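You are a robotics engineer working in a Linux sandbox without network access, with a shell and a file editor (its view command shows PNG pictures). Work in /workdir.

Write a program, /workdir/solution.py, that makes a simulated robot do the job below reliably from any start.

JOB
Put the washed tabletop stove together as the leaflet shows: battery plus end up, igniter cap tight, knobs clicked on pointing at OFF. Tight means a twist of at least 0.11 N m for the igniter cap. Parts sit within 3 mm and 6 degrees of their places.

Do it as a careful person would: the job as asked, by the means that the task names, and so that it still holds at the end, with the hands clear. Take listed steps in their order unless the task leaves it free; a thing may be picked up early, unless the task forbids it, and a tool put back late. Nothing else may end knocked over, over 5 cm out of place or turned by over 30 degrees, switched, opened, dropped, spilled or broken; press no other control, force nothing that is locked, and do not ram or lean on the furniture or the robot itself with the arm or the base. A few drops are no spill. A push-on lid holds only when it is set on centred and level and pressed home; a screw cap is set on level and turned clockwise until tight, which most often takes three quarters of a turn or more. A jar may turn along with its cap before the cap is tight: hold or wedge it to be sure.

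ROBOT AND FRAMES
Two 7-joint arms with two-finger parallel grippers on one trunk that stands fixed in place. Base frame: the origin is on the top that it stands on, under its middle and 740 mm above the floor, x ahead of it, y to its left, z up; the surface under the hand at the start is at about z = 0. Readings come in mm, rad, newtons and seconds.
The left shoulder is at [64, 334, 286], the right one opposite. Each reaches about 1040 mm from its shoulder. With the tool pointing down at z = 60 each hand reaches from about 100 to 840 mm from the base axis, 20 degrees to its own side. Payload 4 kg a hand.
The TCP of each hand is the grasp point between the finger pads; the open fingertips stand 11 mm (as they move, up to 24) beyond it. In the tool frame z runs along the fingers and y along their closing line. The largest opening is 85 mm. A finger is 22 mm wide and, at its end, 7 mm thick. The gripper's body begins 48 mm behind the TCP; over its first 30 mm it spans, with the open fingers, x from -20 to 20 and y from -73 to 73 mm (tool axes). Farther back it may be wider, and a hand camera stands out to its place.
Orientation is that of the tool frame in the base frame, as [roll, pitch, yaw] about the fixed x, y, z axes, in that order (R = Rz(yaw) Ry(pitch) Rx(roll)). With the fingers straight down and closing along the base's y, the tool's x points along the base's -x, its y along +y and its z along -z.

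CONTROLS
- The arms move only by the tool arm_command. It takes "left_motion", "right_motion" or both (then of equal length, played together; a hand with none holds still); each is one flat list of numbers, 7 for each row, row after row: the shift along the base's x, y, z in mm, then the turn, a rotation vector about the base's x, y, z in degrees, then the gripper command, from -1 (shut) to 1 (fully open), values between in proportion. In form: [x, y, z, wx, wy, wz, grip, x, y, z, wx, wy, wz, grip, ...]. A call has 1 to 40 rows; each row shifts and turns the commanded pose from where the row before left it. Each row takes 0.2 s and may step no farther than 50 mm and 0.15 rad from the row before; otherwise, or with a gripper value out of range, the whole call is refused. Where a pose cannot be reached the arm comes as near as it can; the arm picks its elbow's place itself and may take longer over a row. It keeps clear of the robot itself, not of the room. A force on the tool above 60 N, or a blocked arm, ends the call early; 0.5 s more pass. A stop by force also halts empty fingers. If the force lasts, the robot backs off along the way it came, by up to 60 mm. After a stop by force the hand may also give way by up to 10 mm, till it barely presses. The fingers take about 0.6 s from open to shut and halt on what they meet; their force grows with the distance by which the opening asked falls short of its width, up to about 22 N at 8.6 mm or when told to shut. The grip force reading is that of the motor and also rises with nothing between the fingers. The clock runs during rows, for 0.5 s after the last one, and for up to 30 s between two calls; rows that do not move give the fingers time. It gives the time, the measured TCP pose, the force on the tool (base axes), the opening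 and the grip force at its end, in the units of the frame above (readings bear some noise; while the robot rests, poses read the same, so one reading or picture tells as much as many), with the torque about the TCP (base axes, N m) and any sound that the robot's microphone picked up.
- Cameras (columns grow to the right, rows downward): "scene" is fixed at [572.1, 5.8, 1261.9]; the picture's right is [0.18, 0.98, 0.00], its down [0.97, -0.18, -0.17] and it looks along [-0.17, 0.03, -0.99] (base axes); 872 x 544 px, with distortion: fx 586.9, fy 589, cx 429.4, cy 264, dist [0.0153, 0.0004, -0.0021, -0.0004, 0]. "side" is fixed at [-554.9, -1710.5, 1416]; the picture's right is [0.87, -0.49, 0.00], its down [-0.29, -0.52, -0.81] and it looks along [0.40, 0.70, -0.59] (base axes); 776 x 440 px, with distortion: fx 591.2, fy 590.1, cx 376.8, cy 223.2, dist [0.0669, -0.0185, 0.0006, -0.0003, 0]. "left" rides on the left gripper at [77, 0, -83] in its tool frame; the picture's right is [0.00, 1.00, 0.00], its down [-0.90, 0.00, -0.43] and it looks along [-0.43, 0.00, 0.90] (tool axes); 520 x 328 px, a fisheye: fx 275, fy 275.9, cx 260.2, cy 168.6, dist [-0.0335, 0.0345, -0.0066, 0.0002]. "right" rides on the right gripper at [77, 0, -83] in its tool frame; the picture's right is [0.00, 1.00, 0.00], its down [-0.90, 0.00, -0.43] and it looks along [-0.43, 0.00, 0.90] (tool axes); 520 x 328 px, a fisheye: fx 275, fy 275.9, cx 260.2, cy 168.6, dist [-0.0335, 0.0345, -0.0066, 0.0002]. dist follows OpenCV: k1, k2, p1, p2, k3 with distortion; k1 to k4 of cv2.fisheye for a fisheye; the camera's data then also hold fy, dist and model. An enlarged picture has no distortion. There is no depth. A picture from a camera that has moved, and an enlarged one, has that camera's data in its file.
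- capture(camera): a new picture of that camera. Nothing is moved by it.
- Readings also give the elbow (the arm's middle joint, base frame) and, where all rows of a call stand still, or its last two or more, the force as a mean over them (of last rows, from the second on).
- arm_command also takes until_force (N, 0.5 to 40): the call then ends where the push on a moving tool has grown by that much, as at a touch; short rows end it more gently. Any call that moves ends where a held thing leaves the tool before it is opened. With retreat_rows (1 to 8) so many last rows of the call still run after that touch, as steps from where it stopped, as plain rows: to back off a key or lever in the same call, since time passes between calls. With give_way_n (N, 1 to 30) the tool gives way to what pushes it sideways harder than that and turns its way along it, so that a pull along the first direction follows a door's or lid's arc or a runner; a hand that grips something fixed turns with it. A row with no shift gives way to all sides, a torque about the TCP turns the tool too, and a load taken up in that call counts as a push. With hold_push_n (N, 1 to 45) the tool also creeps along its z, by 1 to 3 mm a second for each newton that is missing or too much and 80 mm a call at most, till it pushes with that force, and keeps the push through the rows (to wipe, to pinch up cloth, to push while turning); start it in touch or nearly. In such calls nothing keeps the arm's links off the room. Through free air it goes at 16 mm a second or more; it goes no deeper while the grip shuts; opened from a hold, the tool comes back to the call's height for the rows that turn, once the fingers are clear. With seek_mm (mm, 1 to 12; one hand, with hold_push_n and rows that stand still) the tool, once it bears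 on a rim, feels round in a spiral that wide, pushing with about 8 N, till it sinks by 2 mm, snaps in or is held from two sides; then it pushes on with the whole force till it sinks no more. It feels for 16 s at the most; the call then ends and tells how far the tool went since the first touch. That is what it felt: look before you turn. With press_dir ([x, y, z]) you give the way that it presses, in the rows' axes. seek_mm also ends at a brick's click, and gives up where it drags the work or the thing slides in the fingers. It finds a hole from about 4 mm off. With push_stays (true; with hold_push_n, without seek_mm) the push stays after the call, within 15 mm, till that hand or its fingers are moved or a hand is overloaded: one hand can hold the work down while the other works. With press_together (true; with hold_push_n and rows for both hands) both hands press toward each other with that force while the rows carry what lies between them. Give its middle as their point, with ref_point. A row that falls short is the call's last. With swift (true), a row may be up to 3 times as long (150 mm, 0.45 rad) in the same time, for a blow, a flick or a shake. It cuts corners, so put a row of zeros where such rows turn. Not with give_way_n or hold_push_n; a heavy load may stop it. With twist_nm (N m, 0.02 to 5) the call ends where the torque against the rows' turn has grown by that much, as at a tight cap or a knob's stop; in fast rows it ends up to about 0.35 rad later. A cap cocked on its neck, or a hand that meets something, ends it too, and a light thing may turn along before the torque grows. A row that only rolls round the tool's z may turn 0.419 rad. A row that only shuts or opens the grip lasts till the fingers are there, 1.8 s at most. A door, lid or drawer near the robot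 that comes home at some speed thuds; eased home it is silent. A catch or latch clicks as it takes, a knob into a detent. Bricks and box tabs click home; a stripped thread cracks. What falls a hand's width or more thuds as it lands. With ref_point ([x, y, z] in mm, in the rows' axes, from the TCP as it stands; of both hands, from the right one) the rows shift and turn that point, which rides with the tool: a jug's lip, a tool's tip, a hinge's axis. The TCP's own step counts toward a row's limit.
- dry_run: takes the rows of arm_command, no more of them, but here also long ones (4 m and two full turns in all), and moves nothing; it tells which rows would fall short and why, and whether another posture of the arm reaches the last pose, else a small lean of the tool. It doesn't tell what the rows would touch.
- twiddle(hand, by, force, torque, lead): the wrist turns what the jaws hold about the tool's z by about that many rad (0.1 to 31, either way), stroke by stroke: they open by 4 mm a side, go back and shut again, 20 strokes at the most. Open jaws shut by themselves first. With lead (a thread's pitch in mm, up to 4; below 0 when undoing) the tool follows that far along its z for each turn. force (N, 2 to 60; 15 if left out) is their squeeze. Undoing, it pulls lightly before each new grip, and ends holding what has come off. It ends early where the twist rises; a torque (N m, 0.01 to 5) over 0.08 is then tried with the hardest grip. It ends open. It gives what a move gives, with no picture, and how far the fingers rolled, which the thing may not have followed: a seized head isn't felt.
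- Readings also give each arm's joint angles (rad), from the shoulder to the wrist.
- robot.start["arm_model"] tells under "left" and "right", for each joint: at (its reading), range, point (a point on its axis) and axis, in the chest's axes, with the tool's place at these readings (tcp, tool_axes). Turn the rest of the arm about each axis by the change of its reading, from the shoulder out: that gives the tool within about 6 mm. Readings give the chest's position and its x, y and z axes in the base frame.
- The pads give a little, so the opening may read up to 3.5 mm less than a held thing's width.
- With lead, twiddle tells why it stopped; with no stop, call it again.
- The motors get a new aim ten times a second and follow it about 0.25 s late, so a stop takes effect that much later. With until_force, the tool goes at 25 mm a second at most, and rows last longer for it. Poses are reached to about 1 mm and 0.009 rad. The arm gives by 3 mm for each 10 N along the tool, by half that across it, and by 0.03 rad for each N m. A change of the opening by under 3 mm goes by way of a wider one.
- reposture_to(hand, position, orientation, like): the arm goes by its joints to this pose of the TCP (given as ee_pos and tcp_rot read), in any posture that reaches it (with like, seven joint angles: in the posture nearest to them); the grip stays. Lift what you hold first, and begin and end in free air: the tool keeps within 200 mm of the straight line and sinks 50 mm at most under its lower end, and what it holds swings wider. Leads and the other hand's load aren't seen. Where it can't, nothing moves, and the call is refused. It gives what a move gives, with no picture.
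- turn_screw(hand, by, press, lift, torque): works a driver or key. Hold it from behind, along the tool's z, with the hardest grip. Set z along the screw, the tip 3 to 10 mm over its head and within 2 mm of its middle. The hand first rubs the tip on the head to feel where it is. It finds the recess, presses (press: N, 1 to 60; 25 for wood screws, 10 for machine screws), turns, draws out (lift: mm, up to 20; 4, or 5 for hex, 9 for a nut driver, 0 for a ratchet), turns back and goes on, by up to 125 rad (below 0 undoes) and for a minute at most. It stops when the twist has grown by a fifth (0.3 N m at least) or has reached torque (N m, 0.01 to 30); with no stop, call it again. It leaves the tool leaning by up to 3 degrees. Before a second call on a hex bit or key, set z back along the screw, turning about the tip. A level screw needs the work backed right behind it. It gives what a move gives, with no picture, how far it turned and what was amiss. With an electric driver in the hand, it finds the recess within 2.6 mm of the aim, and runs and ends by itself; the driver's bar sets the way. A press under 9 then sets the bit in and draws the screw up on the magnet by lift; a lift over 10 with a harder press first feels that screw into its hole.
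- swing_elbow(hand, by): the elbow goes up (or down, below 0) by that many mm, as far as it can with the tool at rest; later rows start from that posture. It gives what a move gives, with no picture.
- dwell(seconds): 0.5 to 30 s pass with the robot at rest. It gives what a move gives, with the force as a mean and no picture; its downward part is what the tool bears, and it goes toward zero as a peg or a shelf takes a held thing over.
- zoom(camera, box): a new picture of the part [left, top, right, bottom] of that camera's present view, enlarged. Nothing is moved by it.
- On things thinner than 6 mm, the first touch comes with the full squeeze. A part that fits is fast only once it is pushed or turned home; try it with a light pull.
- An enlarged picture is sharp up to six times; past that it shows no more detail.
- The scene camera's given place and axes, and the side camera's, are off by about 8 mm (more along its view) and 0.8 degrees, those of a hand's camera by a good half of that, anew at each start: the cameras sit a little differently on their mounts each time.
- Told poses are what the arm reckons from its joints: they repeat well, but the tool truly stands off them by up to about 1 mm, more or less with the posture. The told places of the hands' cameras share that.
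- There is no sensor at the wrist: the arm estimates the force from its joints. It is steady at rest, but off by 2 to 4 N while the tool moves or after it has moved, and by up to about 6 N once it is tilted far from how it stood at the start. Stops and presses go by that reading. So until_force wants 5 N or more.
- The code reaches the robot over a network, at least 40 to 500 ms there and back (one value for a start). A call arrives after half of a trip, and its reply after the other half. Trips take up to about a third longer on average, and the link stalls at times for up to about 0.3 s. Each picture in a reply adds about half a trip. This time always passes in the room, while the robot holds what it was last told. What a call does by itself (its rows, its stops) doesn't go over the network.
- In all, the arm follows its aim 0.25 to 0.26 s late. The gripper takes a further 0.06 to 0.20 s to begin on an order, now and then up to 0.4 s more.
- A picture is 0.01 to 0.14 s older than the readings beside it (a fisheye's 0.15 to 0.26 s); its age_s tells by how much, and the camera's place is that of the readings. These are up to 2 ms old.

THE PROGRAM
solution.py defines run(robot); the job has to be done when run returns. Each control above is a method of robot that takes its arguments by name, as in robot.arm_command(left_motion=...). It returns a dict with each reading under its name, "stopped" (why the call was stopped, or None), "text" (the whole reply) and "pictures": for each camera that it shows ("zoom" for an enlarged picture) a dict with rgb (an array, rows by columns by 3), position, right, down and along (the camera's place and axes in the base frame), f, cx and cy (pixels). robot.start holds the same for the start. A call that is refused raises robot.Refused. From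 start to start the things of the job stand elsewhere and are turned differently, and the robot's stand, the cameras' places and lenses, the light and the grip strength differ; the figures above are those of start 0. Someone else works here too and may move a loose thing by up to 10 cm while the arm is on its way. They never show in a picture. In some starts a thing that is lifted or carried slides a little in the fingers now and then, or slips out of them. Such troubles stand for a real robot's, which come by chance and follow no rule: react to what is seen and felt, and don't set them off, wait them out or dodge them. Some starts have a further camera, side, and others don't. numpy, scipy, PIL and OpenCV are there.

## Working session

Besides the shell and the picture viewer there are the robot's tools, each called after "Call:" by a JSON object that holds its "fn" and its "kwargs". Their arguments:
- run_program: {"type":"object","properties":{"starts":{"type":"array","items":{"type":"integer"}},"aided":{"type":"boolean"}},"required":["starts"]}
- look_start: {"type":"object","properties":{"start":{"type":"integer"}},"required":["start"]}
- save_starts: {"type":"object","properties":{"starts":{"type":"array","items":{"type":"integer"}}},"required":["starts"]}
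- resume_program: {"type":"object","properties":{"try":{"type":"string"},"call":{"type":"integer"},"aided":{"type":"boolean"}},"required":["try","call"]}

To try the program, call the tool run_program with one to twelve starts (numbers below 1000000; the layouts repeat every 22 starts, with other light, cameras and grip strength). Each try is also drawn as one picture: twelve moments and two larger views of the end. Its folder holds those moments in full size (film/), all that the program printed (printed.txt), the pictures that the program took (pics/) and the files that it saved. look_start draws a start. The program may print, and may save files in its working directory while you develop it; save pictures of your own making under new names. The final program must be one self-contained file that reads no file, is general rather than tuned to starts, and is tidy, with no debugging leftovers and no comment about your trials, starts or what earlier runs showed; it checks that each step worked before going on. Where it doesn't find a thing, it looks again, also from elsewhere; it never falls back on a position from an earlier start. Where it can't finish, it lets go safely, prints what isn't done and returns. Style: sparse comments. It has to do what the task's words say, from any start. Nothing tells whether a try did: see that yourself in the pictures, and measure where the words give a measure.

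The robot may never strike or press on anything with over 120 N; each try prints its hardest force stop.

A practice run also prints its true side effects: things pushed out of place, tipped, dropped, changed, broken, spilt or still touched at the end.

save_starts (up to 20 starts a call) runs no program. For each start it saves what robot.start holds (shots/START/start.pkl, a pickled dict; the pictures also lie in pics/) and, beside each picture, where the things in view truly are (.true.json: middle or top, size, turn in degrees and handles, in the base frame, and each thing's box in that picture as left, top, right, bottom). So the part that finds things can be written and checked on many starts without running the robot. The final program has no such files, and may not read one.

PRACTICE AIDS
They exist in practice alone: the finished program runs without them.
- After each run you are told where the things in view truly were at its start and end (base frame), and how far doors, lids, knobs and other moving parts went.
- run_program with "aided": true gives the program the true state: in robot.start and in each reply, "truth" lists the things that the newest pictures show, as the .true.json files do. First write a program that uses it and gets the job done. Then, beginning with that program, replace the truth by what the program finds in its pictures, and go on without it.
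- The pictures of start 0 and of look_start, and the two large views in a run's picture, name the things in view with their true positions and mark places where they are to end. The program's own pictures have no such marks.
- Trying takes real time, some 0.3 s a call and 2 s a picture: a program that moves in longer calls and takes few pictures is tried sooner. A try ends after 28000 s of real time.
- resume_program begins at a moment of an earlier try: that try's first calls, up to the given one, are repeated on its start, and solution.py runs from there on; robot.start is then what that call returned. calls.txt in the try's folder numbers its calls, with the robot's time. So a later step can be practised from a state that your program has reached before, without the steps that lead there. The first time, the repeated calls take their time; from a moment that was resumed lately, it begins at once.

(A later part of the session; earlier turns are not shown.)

Call:
{"fn": "run_program", "kwargs": {"starts": [70], "aided": true}}

```text
start 70: the program ran to its end; ended at 1940 s after 438 calls; force stops 0; side effects: none; picture: runs/025_start70/film.png
truly, at the start (base frame, mm): tabletop stove middle [280.0, -87.0, 46.0], turned 1.0 degrees; drip pan middle [289.0, 333.0, 8.0], turned 165.0 degrees; burner head middle [169.0, -585.0, 13.0], turned -44.0 degrees; flame ring middle [277.0, -481.0, 7.0], turned 25.0 degrees; burner cap middle [265.0, -325.0, 6.0], turned -89.0 degrees; pan support middle [269.0, 169.0, 30.0], turned 91.0 degrees; knob bezel middle [200.0, -489.0, 5.0], turned -94.0 degrees; drip pan middle [474.0, 356.0, 8.0], turned 4.0 degrees; burner head middle [455.0, -342.0, 13.0], turned 29.0 degrees; flame ring middle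 [183.0, -391.0, 7.0], turned -121.0 degrees; burner cap middle [369.0, -463.0, 6.0], turned 60.0 degrees; pan support middle [587.0, 170.0, 30.0], turned -85.0 degrees; knob bezel middle [10.0, -641.0, 5.0], turned -73.0 degrees; wok ring middle [575.0, -530.0, 20.0], turned 173.0 degrees; battery middle [313.0, -687.0, 7.0], turned -53.0 degrees; stove knob middle [279.0, -591.0, 14.0], turned -25.0 degrees
truly, at the end (base frame, mm): tabletop stove middle [280.0, -87.0, 46.0], turned 1.0 degrees; drip pan middle [289.0, 333.0, 8.0], turned 165.0 degrees; burner head middle [169.0, -585.0, 13.0], turned -44.0 degrees; flame ring middle [277.0, -481.0, 7.0], turned 25.0 degrees; burner cap middle [265.0, -325.0, 6.0], turned -89.0 degrees; pan support middle [269.0, 169.0, 30.0], turned 91.0 degrees; knob bezel middle [177.0, -179.0, 73.0], turned -2.0 degrees; drip pan middle [459.0, 103.0, 8.0], turned -62.0 degrees; burner head middle [455.0, -342.0, 13.0], turned 29.0 degrees; flame ring middle [183.0, -391.0, 7.0], turned -121.0 degrees; burner cap middle [369.0, -463.0, 6.0], turned 60.0 degrees; pan support middle [587.0, 170.0, 30.0], turned -85.0 degrees; knob bezel middle [388.0, -175.0, 73.0], turned 62.0 degrees; wok ring middle [575.0, -530.0, 20.0], turned 173.0 degrees; battery middle [282.0, -177.0, 77.0], turned -66.0 degrees; stove knob middle [345.0, -589.0, 14.0], turned -17.0 degrees
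 40   106 FORCED DROP drip pan [170.2 127.4 110. ]
 42   106    lies [([289.0, 333.0, 8.0], 0), ([450.0, 54.0, 59.0], 68)]
Trying again: forced slip.
Trying again: stopped in row 13 (left hand): the arm was blocked (upper arm on something outside); the commanded pose is now the measured one.
Trying again: stopped in row 3 (left hand): the arm was blocked (upper arm on something outside); the commanded pose is now the measured one.
156  1174 GAVE UP a drip pan is not to be seen
Trying again: something lies where the knob was to be set down.
Trying again: something lies where the knob was to be set down.
Trying again: something lies where the knob was to be set down.
Trying again: the fingers missed the knob.
Trying again: something lies where the knob was to be set down.
Trying again: something lies where the knob was to be set down.
Trying again: something lies where the knob was to be set down.
Trying again: something lies where the knob was to be set down.
Trying again: something lies where the knob was to be set down.
433  1931 GAVE UP the knob could not be fitted
438  1939 END cpu 923 pics 138
```

```bash
cd /workdir; ls -la runs/024_start48 runs/024_start58 runs/025_start70 | head -50; cat dev/l.sh
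```

```text
runs/024_start48:
total 1608
drwxr-xr-x  4 agent agent    4096 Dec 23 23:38 .
drwxr-xr-x 61 agent agent    4096 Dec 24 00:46 ..
drwxr-xr-x  2 agent agent   20480 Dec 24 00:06 .link
-rw-r--r--  1 agent agent   23167 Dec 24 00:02 log.txt
drwxr-xr-x  2 agent agent   12288 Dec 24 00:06 pics
-rw-r--r--  1 agent agent     446 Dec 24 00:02 printed.txt
-rw-r--r--  1 agent agent  104017 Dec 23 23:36 solution.py
-rw-r--r--  1 agent agent 1470092 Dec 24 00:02 tape.pkl

runs/024_start58:
total 2816
drwxr-xr-x  4 agent agent    4096 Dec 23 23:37 .
drwxr-xr-x 61 agent agent    4096 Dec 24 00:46 ..
drwxr-xr-x  2 agent agent   28672 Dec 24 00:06 .link
-rw-r--r--  1 agent agent   50509 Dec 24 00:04 log.txt
drwxr-xr-x  2 agent agent   12288 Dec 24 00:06 pics
-rw-r--r--  1 agent agent     851 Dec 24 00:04 printed.txt
-rw-r--r--  1 agent agent  104017 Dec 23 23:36 solution.py
-rw-r--r--  1 agent agent 2665696 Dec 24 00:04 tape.pkl

runs/025_start70:
total 4376
drwxr-xr-x  4 agent agent    4096 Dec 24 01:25 .
drwxr-xr-x 61 agent agent    4096 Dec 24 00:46 ..
-rw-r--r--  1 agent agent    9687 Jan  1  1970 calls.txt
drwxr-xr-x  2 agent agent    4096 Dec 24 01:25 film
-rw-r--r--  1 agent agent 1784255 Jan  1  1970 film.png
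-rw-r--r--  1 agent agent   60223 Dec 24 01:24 log.txt
drwxr-xr-x  2 agent agent   12288 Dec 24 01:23 pics
-rw-r--r--  1 agent agent    1115 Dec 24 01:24 printed.txt
-rw-r--r--  1 agent agent  104017 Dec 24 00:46 solution.py
-rw-r--r--  1 agent agent 2485961 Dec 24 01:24 tape.pkl
# l.sh run pattern before after
grep -B${3:-6} -A${4:-10} -- "$2" runs/$1/log.txt | sed 's/stopped in row//; s/the force on the tool changed/force/; s/(right hand)://; s/(left hand)://; s/; the commanded pose is now the measured one//; s/until_force/uf/; s/  */ /g' | cut -c1-${5:-200}
```

```bash
cd /workdir; cat dev/p1_geom.py
```

```text
"""Puts the washed tabletop stove together in the order of its leaflet.

Lengths are in mm, angles in degrees (joints in rad), poses are 4 x 4 matrices in the base frame.
"""
from collections import namedtuple
from contextlib import suppress
from functools import lru_cache
from itertools import islice, product

import cv2
import numpy as np
from numpy.linalg import inv, norm
from scipy.spatial.transform import Rotation


# ---------------------------------------------------------------- poses

def shift(x=0.0, y=0.0, z=0.0):
    pose = np.eye(4)
    pose[:3, 3] = x, y, z
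    return pose


def turn(axis, degrees):
    i, j = {'x': (1, 2), 'y': (2, 0), 'z': (0, 1)}[axis]
    c, s = np.cos(np.radians(degrees)), np.sin(np.radians(degrees))
    pose = np.eye(4)
    pose[i, i], pose[i, j], pose[j, i], pose[j, j] = c, -s, s, c
    return pose


def pose_of(position, axes):
    pose = shift(*position)
    pose[:3, :3] = axes
    return pose


def nudged(pose, step):
    """The pose after a shift and a rotation vector about its own origin, both in base axes."""
    return pose_of(pose[:3, 3] + step[:3], cv2.Rodrigues(np.radians(step[3:]))[0] @ pose[:3, :3])


def step_between(a, b):
    return np.r_[b[:3, 3] - a[:3, 3], Rotation.from_matrix(b[:3, :3] @ a[:3, :3].T).as_rotvec(degrees=True)]


def carried(pose, points):
    """Moves rows of x, y, z; further columns (a radius) stay."""
    out = np.array(points, float)
    out[..., :3] = out[..., :3] @ pose[:3, :3].T + pose[:3, 3]
    return out


def wrap(angle, period=360):
    return (angle + period / 2) % period - period / 2


def bearing(vector):
    return np.degrees(np.arctan2(vector[1], vector[0]))


def yaw_of(pose):
    return bearing(pose[:3, 1]) - 90


def tilt_of(pose):
    return np.degrees(np.arccos(np.clip(pose[2, 2], -1, 1)))


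def apart(a, b):
    return norm(a[:2, 3] - b[:2, 3])


def around(radius, z, count=24):
    a = np.linspace(0, 2 * np.pi, count, endpoint=False)
    return np.c_[radius * np.cos(a), radius * np.sin(a), np.full(count, z)]


# ---------------------------------------------------------------- shapes

def circle(radius, z, x=0.0, y=0.0):
    """Edges are rows of a point and its tangent."""
    unit = around(1, 0, int(np.clip(2.5 * radius, 20, 100)))
    return np.c_[unit * radius + [x, y, z], -unit[:, 1], unit[:, 0], unit[:, 2]]


def outline(*corners, spacing=2.0):
    parts = []
    for a, b in zip(np.array(corners[:-1], float), np.array(corners[1:], float)):
        count = int(max(3, norm(b - a) / spacing))
        t = np.linspace(0, 1, count + 2)[1:-1, None]
        parts.append(np.c_[a + t * (b - a), np.tile((b - a) / norm(b - a), (count, 1))])
    return np.vstack(parts)


def rectangle(x0, x1, y0, y1, z, spacing=2.0):
    return outline((x0, y0, z), (x1, y0, z), (x1, y1, z), (x0, y1, z), (x0, y0, z), spacing=spacing)


def moved_edges(pose, edges):
    return np.c_[carried(pose, edges[:, :3]), edges[:, 3:] @ pose[:3, :3].T]


class Shape:
    """A body of upright tubes (x, y, bore, radius, z0, z1) and boxes (yaw, x0, x1, y0, y1, z0, z1).

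    Rims, sides and paints look the same at any yaw; marks and mark paints show the yaw.
    """

    def __init__(self, tubes=(), boxes=(), rims=(), marks=(), sides=(), paints=(), mark_paints=()):
        self.tubes = np.array(tubes, float).reshape(-1, 6)
        self.boxes = np.array(boxes, float).reshape(-1, 7)
        self.rims = np.vstack([np.zeros((0, 6)), *rims])
        self.marks = np.vstack([np.zeros((0, 6)), *marks])
        self.sides, self.paints, self.mark_paints = sides, list(paints), list(mark_paints)
        self.hull = np.vstack(
            [around(radius, z, 36) + [x, y, 0] for x, y, _, radius, *ends in self.tubes for z in ends]
            + [carried(turn('z', box[0]), list(product(box[1:3], box[3:5], box[5:]))) for box in self.boxes])
        self.radius, self.height = norm(self.hull[:, :2], axis=1).max(), self.hull[:, 2].max()
        self.reach = np.hypot(self.radius, self.height / 2 - self.hull[:, 2].min()) + 2

    def distance(self, points):
        x, y, z = (points[..., i, None] for i in range(3))
        cx, cy, bore, radius, z0, z1 = self.tubes.T
        r = np.hypot(x - cx, y - cy)
        to_tubes = [np.maximum(r - radius, np.where(bore > 0, bore, -1e3) - r), np.maximum(z0 - z, z - z1)]
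        yaw, x0, x1, y0, y1, z0, z1 = self.boxes.T
        c, s = np.cos(np.radians(yaw)), np.sin(np.radians(yaw))
        u, v = c * x + s * y, c * y - s * x
        to_boxes = [np.maximum(x0 - u, u - x1), np.maximum(y0 - v, v - y1), np.maximum(z0 - z, z - z1)]
        signed = [norm(np.maximum(d, 0), axis=0) + np.minimum(np.max(d, axis=0), 0) for d in (to_tubes, to_boxes)]
        return np.concatenate(signed, -1).min(-1, initial=1e3)

    def edges(self, eye=(0, 0), marks=True):
        parts = [self.rims, self.marks] if marks else [self.rims]
        for x, y, radius, z0, z1 in self.sides:
            towards = np.arctan2(eye[1] - y, eye[0] - x)
            spread = np.arccos(radius / max(radius, np.hypot(eye[0] - x, eye[1] - y)))
            for a in (towards - spread, towards + spread):
                foot = x + radius * np.cos(a), y + radius * np.sin(a)
                parts.append(outline((*foot, z0), (*foot, z1), spacing=1.5))
        return np.vstack(parts)


class Thing:
    def __init__(self, kind, pose, shape=None):
        self.kind, self.pose, self.shape = kind, pose, shape or SHAPES[kind]
        self.score, self.view, self.fitted, self.astray = 0.0, None, False, False

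    def distance(self, points):
        return self.shape.distance(carried(inv(self.pose), points))

    def middle(self):
        return carried(self.pose, [0, 0, self.shape.height / 2])

    def hull(self):
        return carried(self.pose, self.shape.hull)


DECK = 68.0
BURNERS = ((-105, 30), (105, 30))
STEMS = ((-105, -90), (105, -90))
TUBE = (0, -90)
AXES, DIAGONALS = (0, 90, 180, 270), (45, 135, 225, 315)
PEGS = [carried(shift(*burner) @ turn('z', 45), [r, side, 0])[:2]
        for burner in BURNERS for r in (-78, 78) for side in (-6.6, 6.6)]
BRASS = np.vstack([around(r, z, 12) + [x, y, 0] for spots, r, heights in (
    (STEMS, 2.9, (79, 82, 85)), (BURNERS, 7.9, (76, 82, 88))) for x, y in spots for z in heights])


def spokes(angles, radii, z):
    return np.array([carried(turn('z', a), [r, 0, z]) for a in angles for r in radii])


SHAPES = {
    'drip pan': Shape(
        [(0, 0, 31, 61.6, 0, 4), (0, 0, 58, 62, 2, 16)],
        rims=[circle(62, 16), circle(61.6, 0), circle(31, 4), circle(31, 0)],
        paints=[('glossy', np.vstack([around(38, 4), around(50, 4)]))]),
    'burner head': Shape(
        [(0, 0, 8.6, 25.9, 0, 20.3), (0, 0, 10.8, 15.9, 20.3, 25)],
        rims=[circle(25.9, 20.3), circle(25.9, 0), circle(10.85, 25), circle(15.9, 25), circle(8.6, 20.6)],
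        marks=[outline((-5.1, -25.4, 20.3), (-5.1, -18, 20.3), (5.1, -18, 20.3), (5.1, -25.4, 20.3), spacing=1)],
        paints=[('grey', around(22, 20.3)), ('grey', around(13, 25))]),
    'flame ring': Shape(
        [(0, 0, 17, 25, 0, 13)],
        rims=[circle(25, 13), circle(25, 0), circle(17.65, 13), circle(17, 0)],
        paints=[('brass', np.vstack([around(21.3, 13), around(24.9, 3), around(17.1, 7)]))]),
    'burner cap': Shape(
        [(0, 0, 0, 25.8, 6.3, 11.5), (0, 0, 0, 24, 6.3, 12), (0, 0, 0, 16, 0, 6.3)],
        rims=[circle(25.8, 11.3), circle(25.7, 6.3)],
        paints=[('glossy', np.vstack([around(20, 12), around(6, 12)]))]),
    'pan support': Shape(
        [(0, 0, 63.8, 71.1, 0, 8)],
        [(a, r0, r1, -2.8, 2.8, z0, z1) for a in DIAGONALS
         for r0, r1, z0, z1 in ((30.5, 75.5, 50, 59.6), (67.5, 75.5, 0, 59), (67.5, 84, 0, 8.5))],
        rims=[circle(71.1, 7.8), circle(63.8, 7.8), circle(71.1, 0), circle(63.8, 0)],
        marks=[moved_edges(turn('z', a), e) for a in DIAGONALS
               for e in (rectangle(30.5, 74.7, -2.7, 2.7, 59.4, spacing=3), rectangle(78, 83.2, -2.7, 2.7, 8.4))],
        paints=[('dark', around(67.5, 8, 48))], mark_paints=[('dark', spokes(DIAGONALS, range(34, 74, 5), 60))]),
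    'wok ring': Shape(
        [(0, 0, 52, 60, 0, 17)],
        [(a, r0, r1, -2.9, 2.9, z0, z1) for a in AXES for r0, r1, z0, z1 in ((54, 61, 17, 28), (58, 65, 28, 40))],
        rims=[circle(60.1, 17.1), circle(52, 17.1), circle(60.1, 0), circle(52, 0)],
        marks=[moved_edges(turn('z', a), e) for a in AXES
               for e in (rectangle(61, 65.7, -2.9, 2.9, 40), outline((60, -2.9, 17), (65.7, -2.9, 39.3)),
                         outline((60, 2.9, 17), (65.7, 2.9, 39.3)))],
        paints=[('dark', around(56, 17, 48))], mark_paints=[('dark', spokes(AXES, (62, 63.5, 65), 40))]),
    'battery': Shape(
        [(0, 0, 0, 7, 0, 48.3), (0, 0, 0, 2.6, 48.3, 50)],
        rims=[circle(6.95, 48.3), circle(7, 34), circle(7, 0), circle(2.6, 50)[::2]], sides=[(0, 0, 7, 0, 36)],
        paints=[('green', np.vstack([around(6.3, z) for z in heights])) for heights in ((5, 10), (20, 27))]
        + [('bare', np.vstack([around(6.3, 40, 12), around(6.3, 45, 12), around(5, 48.3, 12)]))]),
    'holder': Shape(
        [(0, 0, 0, 20, 0, 4), (0, 0, 0, 11.5, 4, 18)],
        rims=[circle(20, 4), circle(11.5, 18), circle(7.7, 17)],
        paints=[('grey', around(16, 4))]),
    'igniter cap': Shape(
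        [(0, 0, 0, 16, 0, 27.5), (0, 0, 0, 10, 27.5, 30)],
        rims=[circle(15.9, 27.4), circle(15.9, 0), circle(10, 29.6)], sides=[(0, 0, 16.45, 3, 24)],
        paints=[('red', around(6, 30)), ('dark', np.vstack([around(13.3, 27.5), around(15.9, 14, 12)]))]),
    'bezel': Shape(
        [(0, 0, 8.7, 23, 0, 9)],
        rims=[circle(23, 9), circle(9.6, 9)],
        paints=[('mirror', around(16, 9))]),
    'knob': Shape(
        [(0, 0, 0, 18, 0, 12), (0, 0, 0, 17, 12, 13)], [(0, -4.3, 4.3, -16.8, 16.8, 12, 27.7)],
        rims=[circle(17, 12.9), circle(18, 0)], sides=[(0, 0, 18, 0, 11)],
        marks=[rectangle(-1.4, 1.4, 2.9, 15.2, 28.1, spacing=0.8), rectangle(-4.15, 4.15, -16.7, 16.7, 27.5)],
        paints=[('red', np.vstack([around(13, 13), around(17.9, 6, 12)]))],
        mark_paints=[('pale', spokes([90], range(5, 14), 28.1))]),
    'burner': Shape(
        [(0, 0, 0, 30, DECK, 72), (0, 0, 0, 8, DECK, 90)],
        rims=[circle(29, 73), circle(30, DECK), circle(6, 91)], sides=[(0, 0, 8, 73, 88)],
        paints=[('pale', around(19, 73))]),
    'stove': Shape(
        [t for x, y in BURNERS for t in ((x, y, 0, 30, DECK, 72), (x, y, 0, 8, DECK, 90),
                                         (x, y - 22.5, 0, 2.5, DECK, 92))]
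        + [t for x, y in STEMS for t in ((x, y, 0, 8, DECK, 77), (x, y, 0, 3, DECK, 86))]
        + [(*TUBE, 0, 11, DECK, 90)],
        [(0, -210, 210, -125, 125, 0, DECK)],
        marks=[rectangle(-210, 210, -125, 125, DECK, spacing=8), circle(11, 90, *TUBE), circle(11, DECK, *TUBE)]
        + [circle(r, z, x, y) for x, y in BURNERS for r, z in ((28.5, 73), (30, DECK), (6, 91), (8, 73))]
        + [circle(r, z, x, y) for x, y in STEMS for r, z in ((8, DECK), (7, 77.4), (3, 77.4), (2, 87))]
        + [circle(2.6, DECK, x, y)[::2] for x, y in PEGS],
        sides=[(x, y, 8, 73, 88) for x, y in BURNERS] + [(x, y, 3, 78, 85) for x, y in STEMS]
        + [(x, y, 8, DECK, 76.5) for x, y in STEMS] + [(*TUBE, 11, DECK, 90)]),
    'leaflet': Shape(boxes=[(0, 0, 297, -210, 210, -4, 0)], marks=[rectangle(0, 297, -210, 210, 0, spacing=8)]),
}


# ---------------------------------------------------------------- the hand

DOWN = turn('x', 180)


def tip_length(width):
    """How far the fingertips stand beyond the TCP; they swing on a parallel linkage."""
    return np.sqrt(57.15 ** 2 - (width / 2 - 6.3) ** 2) - 33.2


@lru_cache(None)
def hand_balls(width):
    """Balls (x, y, z, radius) in the tool frame that cover fingers, body, camera and wrist."""
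    tip, half = tip_length(width), width / 2
    finger = [(x, half + 3.7, tip - back, 3.7) for x in (-7.3, 0, 7.3) for back in (3.7, 10, 17, 26, 34)]
    finger += [(0, half + 7, tip - back, 7) for back in (14, 23, 32)]
    finger += [(x, half + 14, tip - 47, 13) for x in (-5, 5)]
    finger += [(0, 33 + half / 2, -66, 21), (0, 20 + 0.6 * half, -42, 15), (0, 17, -68, 21)]
    body = [(0, 0, -100, 42), (0, 0, -135, 46), (-28, 0, -135, 30), (55, 0, -110, 16), (82, 0, -94, 22)]
    wrist = [(50, y, -170, 32) for y in (-25, 25)] + [(0, 0, z, 52) for z in (-180, -225, -270, -310)]
    return np.array([(x, side * y, z, r) for x, y, z, r in finger for side in (-1, 1)] + body + wrist, float)


def finger_shape(width):
    tip, half = tip_length(width), width / 2
    boxes = ((-11, 11, half, half + 7.5, tip - 38, tip), (-8, 8, half + 5, half + 15, tip - 40, tip - 7),
             (-14, 14, half, half + 26, -70, tip - 38), (-20, 20, 0, 60, -90, -50))
    return Shape(boxes=[(a, *box) for a in (0, 180) for box in boxes])
```

```bash
cd /workdir; cat dev/p2_vision.py
```

```text
# ---------------------------------------------------------------- vision

ON_LEVEL, ANY_WAY = (10, 10, 0.3, 0.01, 0.01, 10), (3, 3, 3, 6, 6, 6)
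RAY_STEPS = np.array([2.5, 4.5, 7, 10, 13, 17, 21, 26, 31, 37, 43, 50, 58, 67, 77, 88, 100, 115, 135, 160])


def ramp(value, low, high):
    return np.clip((value - low) / (high - low), 0, 1)


def colour_match(name, tone):
    """How well log colours, taken against the colour of the table nearby, match a named paint."""
    red, green, blue = (tone[..., i] for i in range(3))
    warm, yellow = red - green, green - blue
    return {
        'red': lambda: ramp(warm - yellow, 0.12, 0.26) * ramp(warm, -0.06, 0.02),
        'green': lambda: ramp(yellow - warm, 0.06, 0.14) * ramp(warm, -0.02, -0.07) * ramp(yellow, -0.25, -0.1),
        'bare': lambda: ramp(yellow - warm, 0.4, 0.2),
        'brass': lambda: ramp(yellow, 0.1, 0.3) * ramp(warm, 0.25, 0.1),
        'dark': lambda: ramp(red, -0.35, -0.65) * ramp(warm + yellow, 0.05, -0.15),
        'glossy': lambda: (0.3 + 0.7 * ramp(red, -0.35, -0.65)) * ramp(warm + yellow, 0.05, -0.15),
        'pale': lambda: ramp(warm, 0.2, -0.05) * ramp(green, -1, -0.6),
        'grey': lambda: ramp(warm + yellow, -0.1, -0.3) * ramp(green, -0.8, -0.5),
        'mirror': lambda: 0.4 + 0.6 * ramp(warm + yellow, -0.1, -0.3),
        'table': lambda: ramp(np.hypot(warm, yellow), 0.24, 0.14),
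    }[name]()


def directions(log_picture):
    """Edge normals as unit vectors of the doubled angle, fading where the picture is flat."""
    gx, gy = (cv2.Sobel(log_picture, cv2.CV_32F, *d, scale=1 / 8) for d in ((1, 0), (0, 1)))
    ones = np.ones(3, np.float32)
    xx, yy, xy = (gx * gx) @ ones, (gy * gy) @ ones, (gx * gy) @ ones
    return np.dstack([xx - yy, 2 * xy]) / (xx + yy + 0.07 ** 2)[..., None]


def doubled(normals):
    return np.stack([normals[..., 0] ** 2 - normals[..., 1] ** 2, 2 * normals[..., 0] * normals[..., 1]], -1)


def sample(picture, pixels):
    grid = np.atleast_2d(pixels.astype(np.float32).reshape(len(pixels), -1, 2))
    values = cv2.remap(picture, grid, None, cv2.INTER_LINEAR, borderMode=cv2.BORDER_REPLICATE)
    return values.reshape(*pixels.shape[:-1], -1)


def shaded(points, eye, balls, margin=0):
    """Which points lie behind a ball as seen from eye."""
    balls = np.reshape(balls, (-1, 4))
    rays = (points - eye) / norm(points - eye, axis=1, keepdims=True)
    along = np.maximum(rays @ (balls[:, :3] - eye).T, 0)
    return (((balls[:, :3] - eye) ** 2).sum(1) - along ** 2 < (balls[:, 3] + margin) ** 2).any(1)


class View:
    """An enlarged picture, which is free of distortion. Fingers and the balls of arms may hide parts of it."""

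    def __init__(self, camera, picture, holder, fingers=(), balls=()):
        self.camera, self.holder, self.fingers, self.balls = camera, holder, list(fingers), balls
        self.f, self.centre = picture['f'], np.array([picture['cx'], picture['cy']])
        self.rgb = cv2.GaussianBlur(picture['rgb'].astype(np.float32), (0, 0), 0.7)
        self.size = np.array(self.rgb.shape[1::-1])
        self.tone = np.log(self.rgb + 12)
        self.tone -= self.table_tones(cv2.resize(self.tone, None, fx=0.2, fy=0.2, interpolation=cv2.INTER_AREA))

    def table_tones(self, tones):
        hue = tones[..., :2] - tones[..., 1:]
        wood = ((hue > [0.14, 0.1]) & (hue < [0.6, 0.7])).all(2)
        if wood.mean() > min(0.33, self.camera.table_share):
            self.camera.table_tone, self.camera.table_share = np.median(tones[wood], 0), wood.mean()
        usual = self.camera.table_tone
        weight = (norm(hue - (usual[:2] - usual[1:]), axis=2) < 0.13).astype(np.float32)
        local = (cv2.GaussianBlur((tones - usual) * weight[..., None], (0, 0), 6)
                 / (cv2.GaussianBlur(weight, (0, 0), 6)[..., None] + 0.02))
        return cv2.resize(usual + local, tuple(self.size.tolist()))

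    @property
    def pose(self):
        return self.holder @ self.camera.mount

    def project(self, points):
        q = carried(inv(self.pose), points)
        return q[..., :2] / np.maximum(q[..., 2:], 1) * self.f + self.centre

    def normals(self, points, tangents):
        along = self.project(points + 0.1 * tangents) - self.project(points)
        return along[..., ::-1] * [1, -1] / (norm(along, axis=-1, keepdims=True) + 1e-9)

    def inside(self, points, margin=4):
        pixels = self.project(points)
        return ((pixels > margin) & (pixels < self.size - 1 - margin)).all(-1)

    def scale(self, point):
        """Pixels for each mm at that point."""
        return self.f / max(30, carried(inv(self.pose), point)[2])

    def onto_level(self, points, z):
        eye = self.pose[:3, 3]
        return eye + (points - eye) * (z - eye[2]) / (points[..., 2:] - eye[2])

    def point_at(self, pixel, z):
        return self.onto_level(carried(self.pose, np.r_[(pixel - self.centre) / self.f, 1]), z)

    def unhidden(self, points, things):
        towards = self.pose[:3, 3] - points
        towards /= norm(towards, axis=1, keepdims=True)
        probes = points[:, None] + towards[:, None] * RAY_STEPS[:, None]
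        free = np.ones(probes.shape[:2], bool)
        for thing in things:
            near = (norm(probes - thing.middle(), axis=2) < thing.shape.reach) & free.all(1, keepdims=True)
            if near.any():
                free[near] = thing.distance(probes[near]) > (1.5 if thing.kind == 'fingers' else -0.25)
        return free.all(1)

    def own_edges(self, thing, marks=True):
        eye = carried(inv(thing.pose), self.pose[:3, 3])
        edges = moved_edges(thing.pose, thing.shape.edges(eye, marks))
        return edges[self.unhidden(edges[:, :3], [thing])]

    def in_sight(self, points, others=()):
        seen = self.inside(points) & ~shaded(points, self.pose[:3, 3], self.balls)
        seen[seen] = self.unhidden(points[seen], [*self.fingers, *others])
        return seen

    def seen_edges(self, things, others):
        edges = [(self.own_edges(t), [o for o in (*things, *others) if o is not t]) for t in things]
        return np.vstack([own[self.in_sight(own[:, :3], rest)] for own, rest in edges])

    def shows(self, paint, points):
        return colour_match(paint, sample(self.tone, self.project(points))).mean(-1)

    def edge_offsets(self, edges, reach):
        """For each model edge point: how many pixels off the nearest clear edge lies, and how clear it is."""
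        pixels, normals = self.project(edges[:, :3]), self.normals(edges[:, :3], edges[:, 3:])
        steps = np.arange(-reach - 1.5, reach + 1.6, 0.5)
        line = pixels[:, None] + normals[:, None] * steps[:, None]
        sideways = (normals[:, ::-1] * [1, -1])[:, None]
        left, middle, right = (sample(self.rgb, line + k * sideways) for k in (-1, 0, 1))
        profile = (left + middle + right) / 3
        slope = norm(profile[:, 2:] - profile[:, :-2], axis=2)
        across = norm(right - left, axis=2)[:, 2:-2] / 2
        inner, steps = slope[:, 1:-1], steps[2:-2]
        peaks = (inner >= slope[:, :-2]) & (inner > slope[:, 2:]) & (across < 0.55 * inner + 1)
        clear = peaks * ramp(inner / (profile[:, 2:-2].mean(2) + 40), 0.025, 0.25) ** 0.5
        rows, best = np.arange(len(edges)), (clear * np.exp(-0.7 * (steps / reach) ** 2)).argmax(1)
        a, b, c = (slope[rows, best + k] for k in range(3))
        return steps[best] + 0.25 * np.clip((a - c) / (a - 2 * b + c - 1e-9), -1, 1), clear[rows, best], normals


def fit(views, things, spread, slack, others=(), camera_spread=(1e-4,) * 6, frame=None):
    """Moves the things as one, and the camera on its mount, till their edges lie on the pictures' edges.

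    The spreads tell how unsure each of the frame's six freedoms is; slack is how many mm the edges may be off.
    """
    prior = 1 / np.r_[spread, camera_spread].astype(float) ** 2
    origin = shift(*things[0].pose[:3, 3]) if frame is None else frame
    total, seen = np.zeros(12), {}
    for stage, share in enumerate((1, 0.6, 0.35, 0.15, 0)):
        rows = []
        for view in views:
            if stage in (0, 3):
                seen[view] = moved_edges(inv(origin), view.seen_edges(things, others))
            edges = moved_edges(origin, seen[view])
            if len(edges) < 8:
                continue
            reach = max(2.0, share * slack * view.scale(edges[:, :3].mean(0)))
            offsets, clear, normals = view.edge_offsets(edges, reach)
            q = carried(inv(view.pose), edges[:, :3])
            local = np.c_[normals, -(normals * q[:, :2]).sum(1) / q[:, 2]] * view.f / q[:, 2:]
            pull = local @ view.pose[:3, :3].T @ origin[:3, :3]
            rows.append(np.c_[pull, np.radians(np.cross(seen[view][:, :3], pull)),
                              -local, -np.radians(np.cross(q, local)), offsets, clear, np.full(len(q), reach)])
        if not rows:
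            return
        rows = np.vstack(rows)
        jacobian, (offsets, clear, reach) = rows[:, :12], rows[:, 12:].T
        step = np.zeros(12)
        for i in range(6):
            weights = 0.15 * clear / (1 + ((offsets - jacobian @ step) / np.maximum(1, reach * 0.7 ** i)) ** 2) ** 2
            step = np.linalg.solve(jacobian.T * weights @ jacobian + np.diag(prior),
                                   jacobian.T * weights @ offsets - prior * total)
        total += step
        motion = origin @ nudged(shift(), step[:6]) @ inv(origin)
        origin = motion @ origin
        for t in things:
            t.pose = motion @ t.pose
        views[0].camera.mount = views[0].camera.mount @ nudged(shift(), step[6:])


def appraise(view, thing, others=(), paint_weight=0.85):
    """From 0 to 1, how well the picture shows the thing in its pose."""
    edges = view.own_edges(thing)
    edges = edges[view.unhidden(edges[:, :3], others)]
    seen = view.in_sight(edges[:, :3])
    if seen.sum() < 20:
        return 0.0
    allowed = max(1.0, 0.45 * view.scale(thing.middle()))
    offsets, clear, _ = view.edge_offsets(edges[seen], allowed + 0.5)
    rays = edges[seen, :3] - view.pose[:3, 3]
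    lengths = ramp(norm(np.cross(rays, edges[seen, 3:]), axis=1) / norm(rays, axis=1), -0.01, 0.25)
    score = np.average(ramp(clear, 0, 0.4) * (abs(offsets) < allowed), weights=lengths) * ramp(seen.mean(), 0.1, 0.45)
    for name, points in thing.shape.paints:
        points = carried(thing.pose, points)
        seen = view.in_sight(points, [thing, *others])
        if seen.mean() > 0.12:
            score *= 1 - paint_weight * ramp(view.shows(name, points[seen]), 0.65, 0.1)
    return float(score)


class Level:
    """The picture laid flat on a level plane round a point."""

    def __init__(self, view, middle, extent):
        self.view, self.middle = view, middle
        self.cell = max(0.7, extent / 290)
        self.half = int(extent / self.cell)
        to_base = np.array([[self.cell, 0, middle[0] - self.half * self.cell],
                            [0, self.cell, middle[1] - self.half * self.cell], [0, 0, middle[2]], [0, 0, 1]])
        lens = np.array([[view.f, 0, view.centre[0]], [0, view.f, view.centre[1]], [0, 0, 1]])
        smooth = cv2.GaussianBlur(view.tone, (0, 0), 0.5 * self.cell * view.scale(middle))
        self.tone = cv2.warpPerspective(smooth, lens @ inv(view.pose)[:3] @ to_base, (2 * self.half + 1,) * 2,
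                                        flags=cv2.INTER_LINEAR | cv2.WARP_INVERSE_MAP)
        self.directions = cv2.split(directions(self.tone))
        self.paint = lru_cache(None)(lambda name: colour_match(name, self.tone))

    def correlate(self, picture, points, weights):
        cells = np.round((self.view.onto_level(points, self.middle[2]) - self.middle)[:, :2] / self.cell).astype(int)
        size = min(abs(cells).max(), self.half)
        cells = np.clip(cells, -size, size) + size
        kernel = np.zeros((2 * size + 1,) * 2, np.float32)
        np.add.at(kernel, (cells[:, 1], cells[:, 0]), weights / len(points))
        return cv2.filter2D(picture, -1, kernel, borderType=cv2.BORDER_CONSTANT)

    def likely_places(self, thing, reach):
        """Poses, shifted by up to reach, in which the thing's rims and paints match, with how well they do."""
        edges = self.view.own_edges(thing, marks=False)
        along = np.subtract(*(self.view.onto_level(edges[:, :3] + k * edges[:, 3:], self.middle[2]) for k in (0.1, 0)))
        wanted = -doubled(along / (norm(along, axis=1, keepdims=True) + 1e-9))
        match = np.maximum(sum(self.correlate(self.directions[i], edges[:, :3], wanted[:, i]) for i in (0, 1)), 0)
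        for name, points in thing.shape.paints:
            points = carried(thing.pose, points)
            points = points[self.view.unhidden(points, [thing])]
            if len(points):
                match *= 0.3 + 0.7 * self.correlate(self.paint(name), points, 1.0)
        match = cv2.GaussianBlur(match, (0, 0), 0.7)
        peaks = np.argwhere((match == cv2.dilate(match, np.ones((9, 9), np.uint8))) & (match > 0.14))
        offsets = (peaks[:, ::-1] - self.half) * self.cell
        return [(match[tuple(peak)], shift(*offset) @ thing.pose) for peak, offset in zip(peaks, offsets)
                if abs(offset).max() <= reach]


def best_poses(view, poses, edges, paints=(), blur=0.4):
    """The poses sorted by how well these edges and paints show in them; blur is in mm."""
    poses = np.array(poses)

    def placed(points, origin=1):
        return points @ poses[:, :3, :3].transpose(0, 2, 1) + origin * poses[:, None, :3, 3]

    points = placed(edges[:, :3])
    wanted = doubled(view.normals(points, placed(edges[:, 3:], 0)))
    found = cv2.GaussianBlur(directions(view.tone), (0, 0), max(0.3, blur * view.scale(points[0].mean(0))))
    scores = ((sample(found, view.project(points)) * wanted).sum(2) * view.inside(points)).mean(1)
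    for name, spots in paints:
        scores += 0.5 * view.shows(name, placed(spots))
    return poses[np.argsort(-scores)]


def polish(view, thing, spread):
    """Tries ever smaller changes of the pose, which reaches farther than a fit."""
    shape, steps = thing.shape, np.random.default_rng(0).normal(size=(5, 300, 6)) * spread
    for size, tries in zip((0.7, 0.5, 0.4, 0.3, 0.2), steps):
        edges = moved_edges(inv(thing.pose), view.own_edges(thing))
        poses = [thing.pose] + [nudged(thing.pose, size * step) for step in tries]
        thing.pose = best_poses(view, poses, edges[::len(edges) // 150 + 1], shape.mark_paints, 1.5 * size)[0]


def find(view, kind, poses, reach, count=1, others=(), spread=ON_LEVEL, plausible=bool):
    """Things of that kind near any of these poses, the best first."""
    levels, places, found = {}, [], []
    for guess in (Thing(kind, pose) for pose in poses):
        middle = np.r_[guess.middle()[:2], np.median(view.own_edges(guess, marks=False)[:, 2])]
        key = tuple(np.round(middle / 12))
        if key not in levels:
            levels[key] = Level(view, middle, reach + guess.shape.reach)
        places += levels[key].likely_places(guess, reach)
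    guesses = (Thing(kind, pose) for _, pose in sorted(places, key=lambda place: -place[0])[:150 + 15 * len(poses)])
    for thing in islice(filter(plausible, guesses), count + 1 + min(len(poses), 6)):
        shape = thing.shape
        if len(shape.marks):
            rims_only = Thing(kind, thing.pose, Shape(shape.tubes, rims=[shape.rims]))
            fit([view], [rims_only], spread, 2.5, others)
            turned = [rims_only.pose @ turn('z', a) for a in range(360)]
            thing.pose = best_poses(view, turned, shape.marks, shape.mark_paints)[0]
        if spread == ANY_WAY:
            polish(view, thing, spread)
        fit([view], [thing], spread, 2.5, others)
        thing.score, thing.view = appraise(view, thing, others), view
        found.append(thing)
    return sorted(found, key=lambda t: -t.score)


class Camera:
    """The scene camera, or the one that rides on an arm."""

    def __init__(self, robot, name, arms, arm=None):
        self.robot, self.name, self.arms, self.arm = robot, name, arms, arm
        picture = robot.start['pictures'][name]
        self.f, self.centre = picture['f'], np.array([picture['cx'], picture['cy']])
        self.size = np.array(picture['rgb'].shape[1::-1])
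        axes = Rotation.from_matrix(np.transpose([picture['right'], picture['down'], picture['along']])).as_matrix()
        self.mount = inv(self.holder()) @ pose_of(picture['position'], axes)
        self.table_tone, self.table_share = np.log(np.float32([150, 108, 76])), 0.08

    def holder(self):
        return self.arm.tool if self.arm else shift()

    def pixels(self, points, holder=None):
        q = carried(inv((self.holder() if holder is None else holder) @ self.mount), points)
        aside = norm(q[:, :2], axis=1, keepdims=True) + 1e-9
        spread = np.arctan2(aside, q[:, 2:]) if self.arm else aside / np.maximum(q[:, 2:], 1)
        return self.centre + self.f * spread * q[:, :2] / aside

    def look(self, points):
        pixels = self.pixels(points)
        return self.zoom(pixels.min(0), pixels.max(0))

    def zoom(self, low, high):
        limit = self.centre * [0.12, 0] if self.arm else 0
        low = np.clip(low, limit, self.size - limit - 60)
        high = np.clip(high, low + 60, self.size - limit)
        picture = self.robot.zoom(camera=self.name, box=[int(v) for v in (*low, *high)])['pictures']['zoom']
        fingers = [Thing('fingers', self.arm.tool, finger_shape(self.arm.opening))] if self.arm else []
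        balls = np.vstack([arm.balls() for arm in self.arms if arm is not self.arm])
        return View(self, picture, self.holder(), fingers, balls)
```

```bash
cd /workdir; cat dev/p3_arm.py
```

```text
# ---------------------------------------------------------------- arms

UPPER_ARM, FOREARM, WRIST = 420.8, 314.3, 309.5
JOINT_LIMITS = np.array([2.95, 2.1, 2.95, 2.5, 2.95, 2.0, 2.98])
ROW_MM, ROW_DEGREES = 45, 8.4
Route = namedtuple('Route', 'legs swept joints')


class Trouble(Exception):
    pass


def heading_of(tool):
    """The bearing of the hand's camera side."""
    return bearing(tool[:3, 1]) + 90


def between(a, b, mm=ROW_MM, degrees=ROW_DEGREES):
    """Poses after a up to b, no farther apart than the given steps."""
    step = step_between(a, b)
    count = int(np.ceil(max(norm(step[:3]) / mm, norm(step[3:]) / degrees, 1e-6)))
    return [nudged(a, step * (i + 1) / count) for i in range(count)]


def gap_between(balls, others):
    return (norm(balls[:, None, :3] - others[:, :3], axis=2) - balls[:, 3:] - others[:, 3]).min()


class Arm:
    """One arm: its kinematics, its readings and its rows. Joint angles have the same signs on both sides."""

    def __init__(self, robot, readings, name):
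        self.robot, self.readings, self.name = robot, readings, name
        self.side = 1 if name == 'left' else -1
        self.signs = np.array([-1, 1, 1, 1, 1, 1, 1] if name == 'left' else [1, 1, -1, 1, -1, 1, -1])
        self.shoulder = np.array([60, 330 * self.side, 285.8])
        self.width = 85

    def reading(self, name):
        return np.array(self.readings[f'{self.name}_{name}'], float)

    @property
    def tool(self):
        return pose_of(self.reading('ee_pos'), Rotation.from_euler('xyz', self.reading('tcp_rot')).as_matrix())

    @property
    def joints(self):
        return self.reading('joint angles') * self.signs

    @property
    def opening(self):
        return float(np.clip(self.reading('opening'), 0, 85))

    def to_wrist(self, tool):
        return tool[:3, 3] - WRIST * tool[:3, 2] - self.shoulder

    def polar_pose(self, azimuth, radius, z, twist=0):
        return shift(*self.shoulder[:2], z) @ turn('z', azimuth) @ shift(radius) @ turn('z', twist) @ DOWN

    def posture(self, tool):
        """Joint angles with the elbow on top."""
        w = self.to_wrist(tool)
        bend = np.arccos(np.clip((w @ w - UPPER_ARM ** 2 - FOREARM ** 2) / (2 * UPPER_ARM * FOREARM), -1, 1))
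        pitch = (np.arctan2(norm(w[:2]), w[2])
                 - np.arctan2(FOREARM * np.sin(bend), UPPER_ARM + FOREARM * np.cos(bend)))
        rest = turn('y', -np.degrees(pitch + bend)) @ turn('z', -bearing(w)) @ tool @ turn('z', 180)
        roll = wrap(bearing(rest[:3, 2]), 180)
        rest = turn('z', -roll) @ rest
        return np.array([np.radians(bearing(w)), pitch, 0, bend, np.radians(roll),
                         np.arctan2(rest[0, 2], rest[2, 2]), np.arctan2(rest[1, 0], rest[1, 1])])

    def strain(self, tool):
        """0 for an easy pose, rising to 1 at the end of what the joints allow."""
        q = self.posture(tool)
        twist = abs(wrap(heading_of(tool) - np.degrees(q[0])))
        to_other_shoulder = norm(self.to_wrist(tool) + [0, 2 * self.shoulder[1], 0])
        return max(0, (abs(q[0]) - 1.8) / 0.7, (0.25 - q[1]) / 0.17, (q[3] - 2.3) / 0.18, (0.8 - q[3]) / 0.5,
                   (abs(q[4]) - 0.6) / 0.7, (q[5] - 1.7) / 0.25, (0.5 - q[5]) / 0.3, (twist - 110) / 52,
                   (abs(q[6]) - 2.3) / 0.55, (200 - to_other_shoulder) / 30)

    def chain(self, q):
        """Elbow, wrist, tool pose and Jacobian."""
        frame, points, axes = shift(*self.shoulder), [], []
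        for angle, axis, length in zip(np.degrees(q), 'zyzyzyz', (0, 0, UPPER_ARM, 0, FOREARM, 0, WRIST)):
            points.append(frame[:3, 3])
            axes.append(frame[:3, 'xyz'.index(axis)])
            frame = frame @ turn(axis, angle) @ shift(z=length)
        jacobian = np.c_[np.cross(axes, frame[:3, 3] - np.array(points)), np.degrees(axes)].T
        return points[3], points[5], frame @ turn('z', 180), jacobian

    def follow(self, q, goal):
        """The joint angles that a row leads to: the arm moves its joints as little as it can."""
        for gain in (0.5, 1, 1):
            _, _, tool, jacobian = self.chain(q)
            q = q + gain * np.linalg.lstsq(jacobian, step_between(tool, goal), rcond=None)[0]
        return q

    def link_balls(self, q):
        elbow, wrist, _, _ = self.chain(q)
        return np.vstack([np.linspace([*self.shoulder, 62], [*elbow, 62], 8)[1:],
                          np.linspace([*elbow, 56], [*wrist, 52], 7)[1:]])

    def balls(self, q=None):
        q = self.joints if q is None else q
        return np.vstack([self.link_balls(q), carried(self.chain(q)[2], hand_balls(round(self.opening)))])

    def call(self, control, **arguments):
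        self.readings.update({'heard': '', **getattr(self.robot, control)(**arguments)})
        return self.readings['stopped']

    def rows(self, steps, **options):
        """Plays the steps and returns why they were stopped, if they were."""
        for i in range(0, len(steps), 40):
            motion = [float(v) for step in steps[i:i + 40] for v in (*step, self.width / 42.5 - 1)]
            stopped = self.call('arm_command', **{f'{self.name}_motion': motion}, **options)
            if stopped:
                return stopped
        return None

    def glide(self, *goals, mm=ROW_MM, rest=0, **options):
        poses = [self.tool]
        for goal in goals:
            poses += between(poses[-1], goal, mm)
        return self.rows([step_between(a, b) for a, b in zip(poses, poses[1:])] + [np.zeros(6)] * rest, **options)

    def is_at(self, goal):
        return norm(step_between(self.tool, goal)) < 6

    def move(self, *goals, mm=ROW_MM, rest=0):
        """Glides through free air, where nothing should hold the arm up."""
        stopped = self.glide(*goals, mm=mm, rest=rest)
        if stopped or not self.is_at(goals[-1]):
            raise Trouble(stopped or f'the {self.name} arm fell short')

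    def descend(self, *stages):
        """Goes down through the poses till it touches; each stage first takes out the drift of the one before."""
        for before, goal in zip((stages[0], *stages), stages):
            start = shift(z=self.tool[2, 3] - before[2, 3] - 3) @ before
            if start[2, 3] > goal[2, 3] and self.glide(start, goal, mm=4.5, until_force=8):
                return

    def grip(self, width):
        self.width = width
        self.rows([np.zeros(6)])

    def roll(self, degrees):
        """Turns the hand clockwise about its own axis."""
        count = int(abs(degrees) / ROW_DEGREES) + 1
        return self.rows([np.r_[0, 0, 0, self.tool[:3, 2] * degrees / count]] * count)

    def reposture(self, tool):
        """Goes to the pose with the elbow on top or, if there is no way, at least swings the elbow up."""
        try:
            return self.call('reposture_to', hand=self.name, position=tool[:3, 3].tolist(),
                             orientation=Rotation.from_matrix(tool[:3, :3]).as_euler('xyz').tolist(),
                             like=(self.posture(tool) * self.signs).tolist())
        except self.robot.Refused:
            return self.call('swing_elbow', hand=self.name, by=200)


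class Room:
    """What stands in the way. Outside the area that the things span there may be walls, or clutter on the right."""

    def __init__(self):
        self.things = []
        pole = [(-160 * t, 0, 0, 22, 60 + 610 * t, 150 + 610 * t) for t in np.linspace(0, 1, 9)]
        bracket = [(x, 0, 0, r, 0, 122) for x, r in ((-75, 38), (-35, 34), (0, 48), (45, 34))]
        self.mast = Thing('mast', shift(), Shape(pole + bracket + [(-140, 0, 0, 75, 700, 960)]))
        self.pillars = Thing('pillars', shift(), Shape([(60, y, 0, 52, 0, 345) for y in (-330, 330)]))
        self.parked = {side: Thing('upper arm', shift(60, 330 * side), Shape(
            [(0, 0, 0, 73, 215, 370)] + [(0, side * z / 4, 0, 60, 225 + z, 325 + z) for z in range(100, 400, 50)]))
            for side in (-1, 1)}
        self.place_walls(0)

    def of_kind(self, kind):
        return [t for t in self.things if t.kind == kind]

    def tall_things(self, arm):
        return [self.mast, self.parked[-arm.side]] + self.of_kind('leaflet')

    def place_walls(self, margin):
        points = np.vstack([(600, 402), (0, -402)] + [t.hull()[:, :2] + margin for t in self.things])
        self.corner, self.right_edge = points.max(0), points[:, 1].min() - 2 * margin

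    def gap(self, balls, skip=(), among=None):
        gaps = [(self.corner - balls[:, :2] - balls[:, 3:]).min()]
        for t in among or [self.mast, self.pillars] + self.things:
            near = balls[norm(balls[:, :3] - t.middle(), axis=1) - balls[:, 3] < t.shape.reach + 25]
            if len(near) and t not in skip:
                gaps.append((t.distance(near[:, :3]) - near[:, 3]).min())
        return min(gaps)

    def columns(self, skip=()):
        """Upright cylinders (x, y, radius, top) that cover everything, also parts that were moved unseen."""
        columns = [self.mast.shape.tubes[:, [0, 1, 3, 5]], self.pillars.shape.tubes[:, [0, 1, 3, 5]],
                   [(300, self.right_edge - 10040, 10000, 140), (0, 0, 10000, 50)]]
        for t in self.things:
            if t.kind in ('stove', 'leaflet'):
                x0, x1, y0, y1 = t.shape.boxes[0, 1:5]
                grid = product(np.linspace(x0 + 15, x1 - 15, 10), np.linspace(y0 + 15, y1 - 15, 10))
                tops = carried(t.pose, [(x, y, t.shape.height, 22) for x, y in grid])
                columns.append(tops[:, [0, 1, 3, 2]])
            elif t not in skip:
                hull, middle = t.hull(), t.middle()[:2]
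                columns.append([(*middle, norm(hull[:, :2] - middle, axis=1).max(), hull[:, 2].max())])
        return np.vstack(columns)


def load_balls(shape, pose):
    """Balls that cover the footprint of a held part."""
    size = min(shape.radius, 9)
    rings = [around(r, z, int(r / 3) + 1) for r in np.arange(shape.radius - size, -0.1, -28)
             for z in {size, max(size, shape.height - size)}]
    return carried(pose, np.insert(np.vstack(rings), 3, size, axis=1))


def headroom(balls, columns, margin):
    """How far the balls are above the columns that come within the margin of them."""
    near = norm(balls[:, None, :2] - columns[:, :2], axis=2) < balls[:, 3:] + columns[:, 2] + margin
    return np.where(near, balls[:, 2:3] - balls[:, 3:] - columns[:, 3], 1e3).min()


def arc(arm, start, goal, cruise):
    """Tool poses that take the wrist round the shoulder, at the cruise radius if there is one.

    This way the last joint never winds up.
    """
    ends = []
    for tool in (start, goal):
        w = arm.to_wrist(tool)
        twist = wrap(heading_of(tool) - bearing(w))
        lean = step_between(turn('z', twist) @ DOWN, turn('z', -bearing(w)) @ tool)[3:]
        ends.append(np.r_[bearing(w), norm(w[:2]), tool[2, 3], twist, lean])
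    stops = np.linspace(*ends, 8)[[0, 1, 6, 7] if cruise else [0, 7]]
    stops[1:-1, 1] = cruise
    poses = [start]
    for a, b in zip(stops, stops[1:]):
        change = b - a
        length = np.hypot(np.radians(change[0]) * (a[1] + b[1]) / 2, change[1])
        count = int(max(length / 36, np.hypot(change[0] + change[3], norm(change[4:])) / 8)) + 1
        for azimuth, radius, z, twist, *lean in np.linspace(a, b, count + 1)[1:]:
            tool = turn('z', azimuth) @ nudged(turn('z', twist) @ DOWN, np.r_[0, 0, 0, lean])
            tool[:3, 3] = *(arm.polar_pose(azimuth, radius, 0)[:2, 3] + WRIST * tool[:2, 2]), z
            poses.append(tool)
    return poses


def plan_route(room, arm, q, start, goal, balls, skip=()):
    """The lowest free way for the balls that ride on the tool.

    Gives legs of poses, with the elbow to be put back on top between them, and the space swept; or None.
    """
    columns, options = room.columns(skip), []
    tall = columns[:, 3] > 270
    for cruise in (0, 290, 350, 410, 470, 530):
        poses = arc(arm, start, goal, cruise)
        margins = np.clip([min(apart(p, start), apart(p, goal)) for p in poses], 2, 22)
        lifts = [max(0, 18 - headroom(carried(p, balls), columns[~tall], m)) for p, m in zip(poses, margins)]
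        z = np.array([p[2, 3] for p in poses])
        needed, index = z + lifts, np.arange(len(z))
        heights = np.max([z] + [needed[i] - 25 * np.maximum(abs(index - i) - 1, 0) for i in np.nonzero(lifts)[0]], 0)
        poses = [shift(z=h - p[2, 3]) @ p for p, h in zip(poses, heights)]
        options.append((heights.max() + 8 * len(poses), [start] + poses + [goal]))
        if not any(lifts) and len(poses) < 5:
            break
    for _, poses in sorted(options, key=lambda option: option[0]):
        poses = [p for a, b in zip(poses, poses[1:]) if not np.allclose(a, b, atol=1e-4) for p in between(a, b)]
        route = rehearse(room, arm, q, poses or [goal], balls)
        if route:
            return route
    return None


def rehearse(room, arm, q, poses, balls):
    fixed = room.tall_things(arm)

    def gap(spheres, obstacles):
        return room.gap(spheres, among=obstacles)

    def sound(angles, tool):
        elbow, _, reached, _ = arm.chain(angles)
        return (norm(step_between(reached, tool)) < 1 and (abs(angles) < JOINT_LIMITS).all()
                and min(angles[3], angles[5]) > 0.12 and gap(arm.link_balls(angles), fixed) > least_arm
                and norm(elbow - arm.chain(arm.posture(tool))[0]) < 170 and abs(angles[2]) < 1.4)

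    least_arm = min(5, gap(arm.link_balls(q), fixed) - 2)
    least_hand = min(2, gap(carried(arm.chain(q)[2], balls), fixed + [room.pillars]) - 2)
    legs, swept = [[]], []
    for tool in poses:
        after = arm.follow(q, tool)
        if not sound(after, tool):
            after = arm.follow(arm.posture(arm.chain(q)[2]), tool)
            legs.append([])
            if not sound(after, tool) or after[1] < 0.03 or len(legs) > 6:
                return None
        if gap(carried(tool, balls), fixed + [room.pillars]) < least_hand:
            return None
        q = after
        legs[-1].append(tool)
        swept += [arm.link_balls(q), carried(tool, balls[balls[:, 3] > 8])]
    return Route(legs, np.vstack(swept), q)
```

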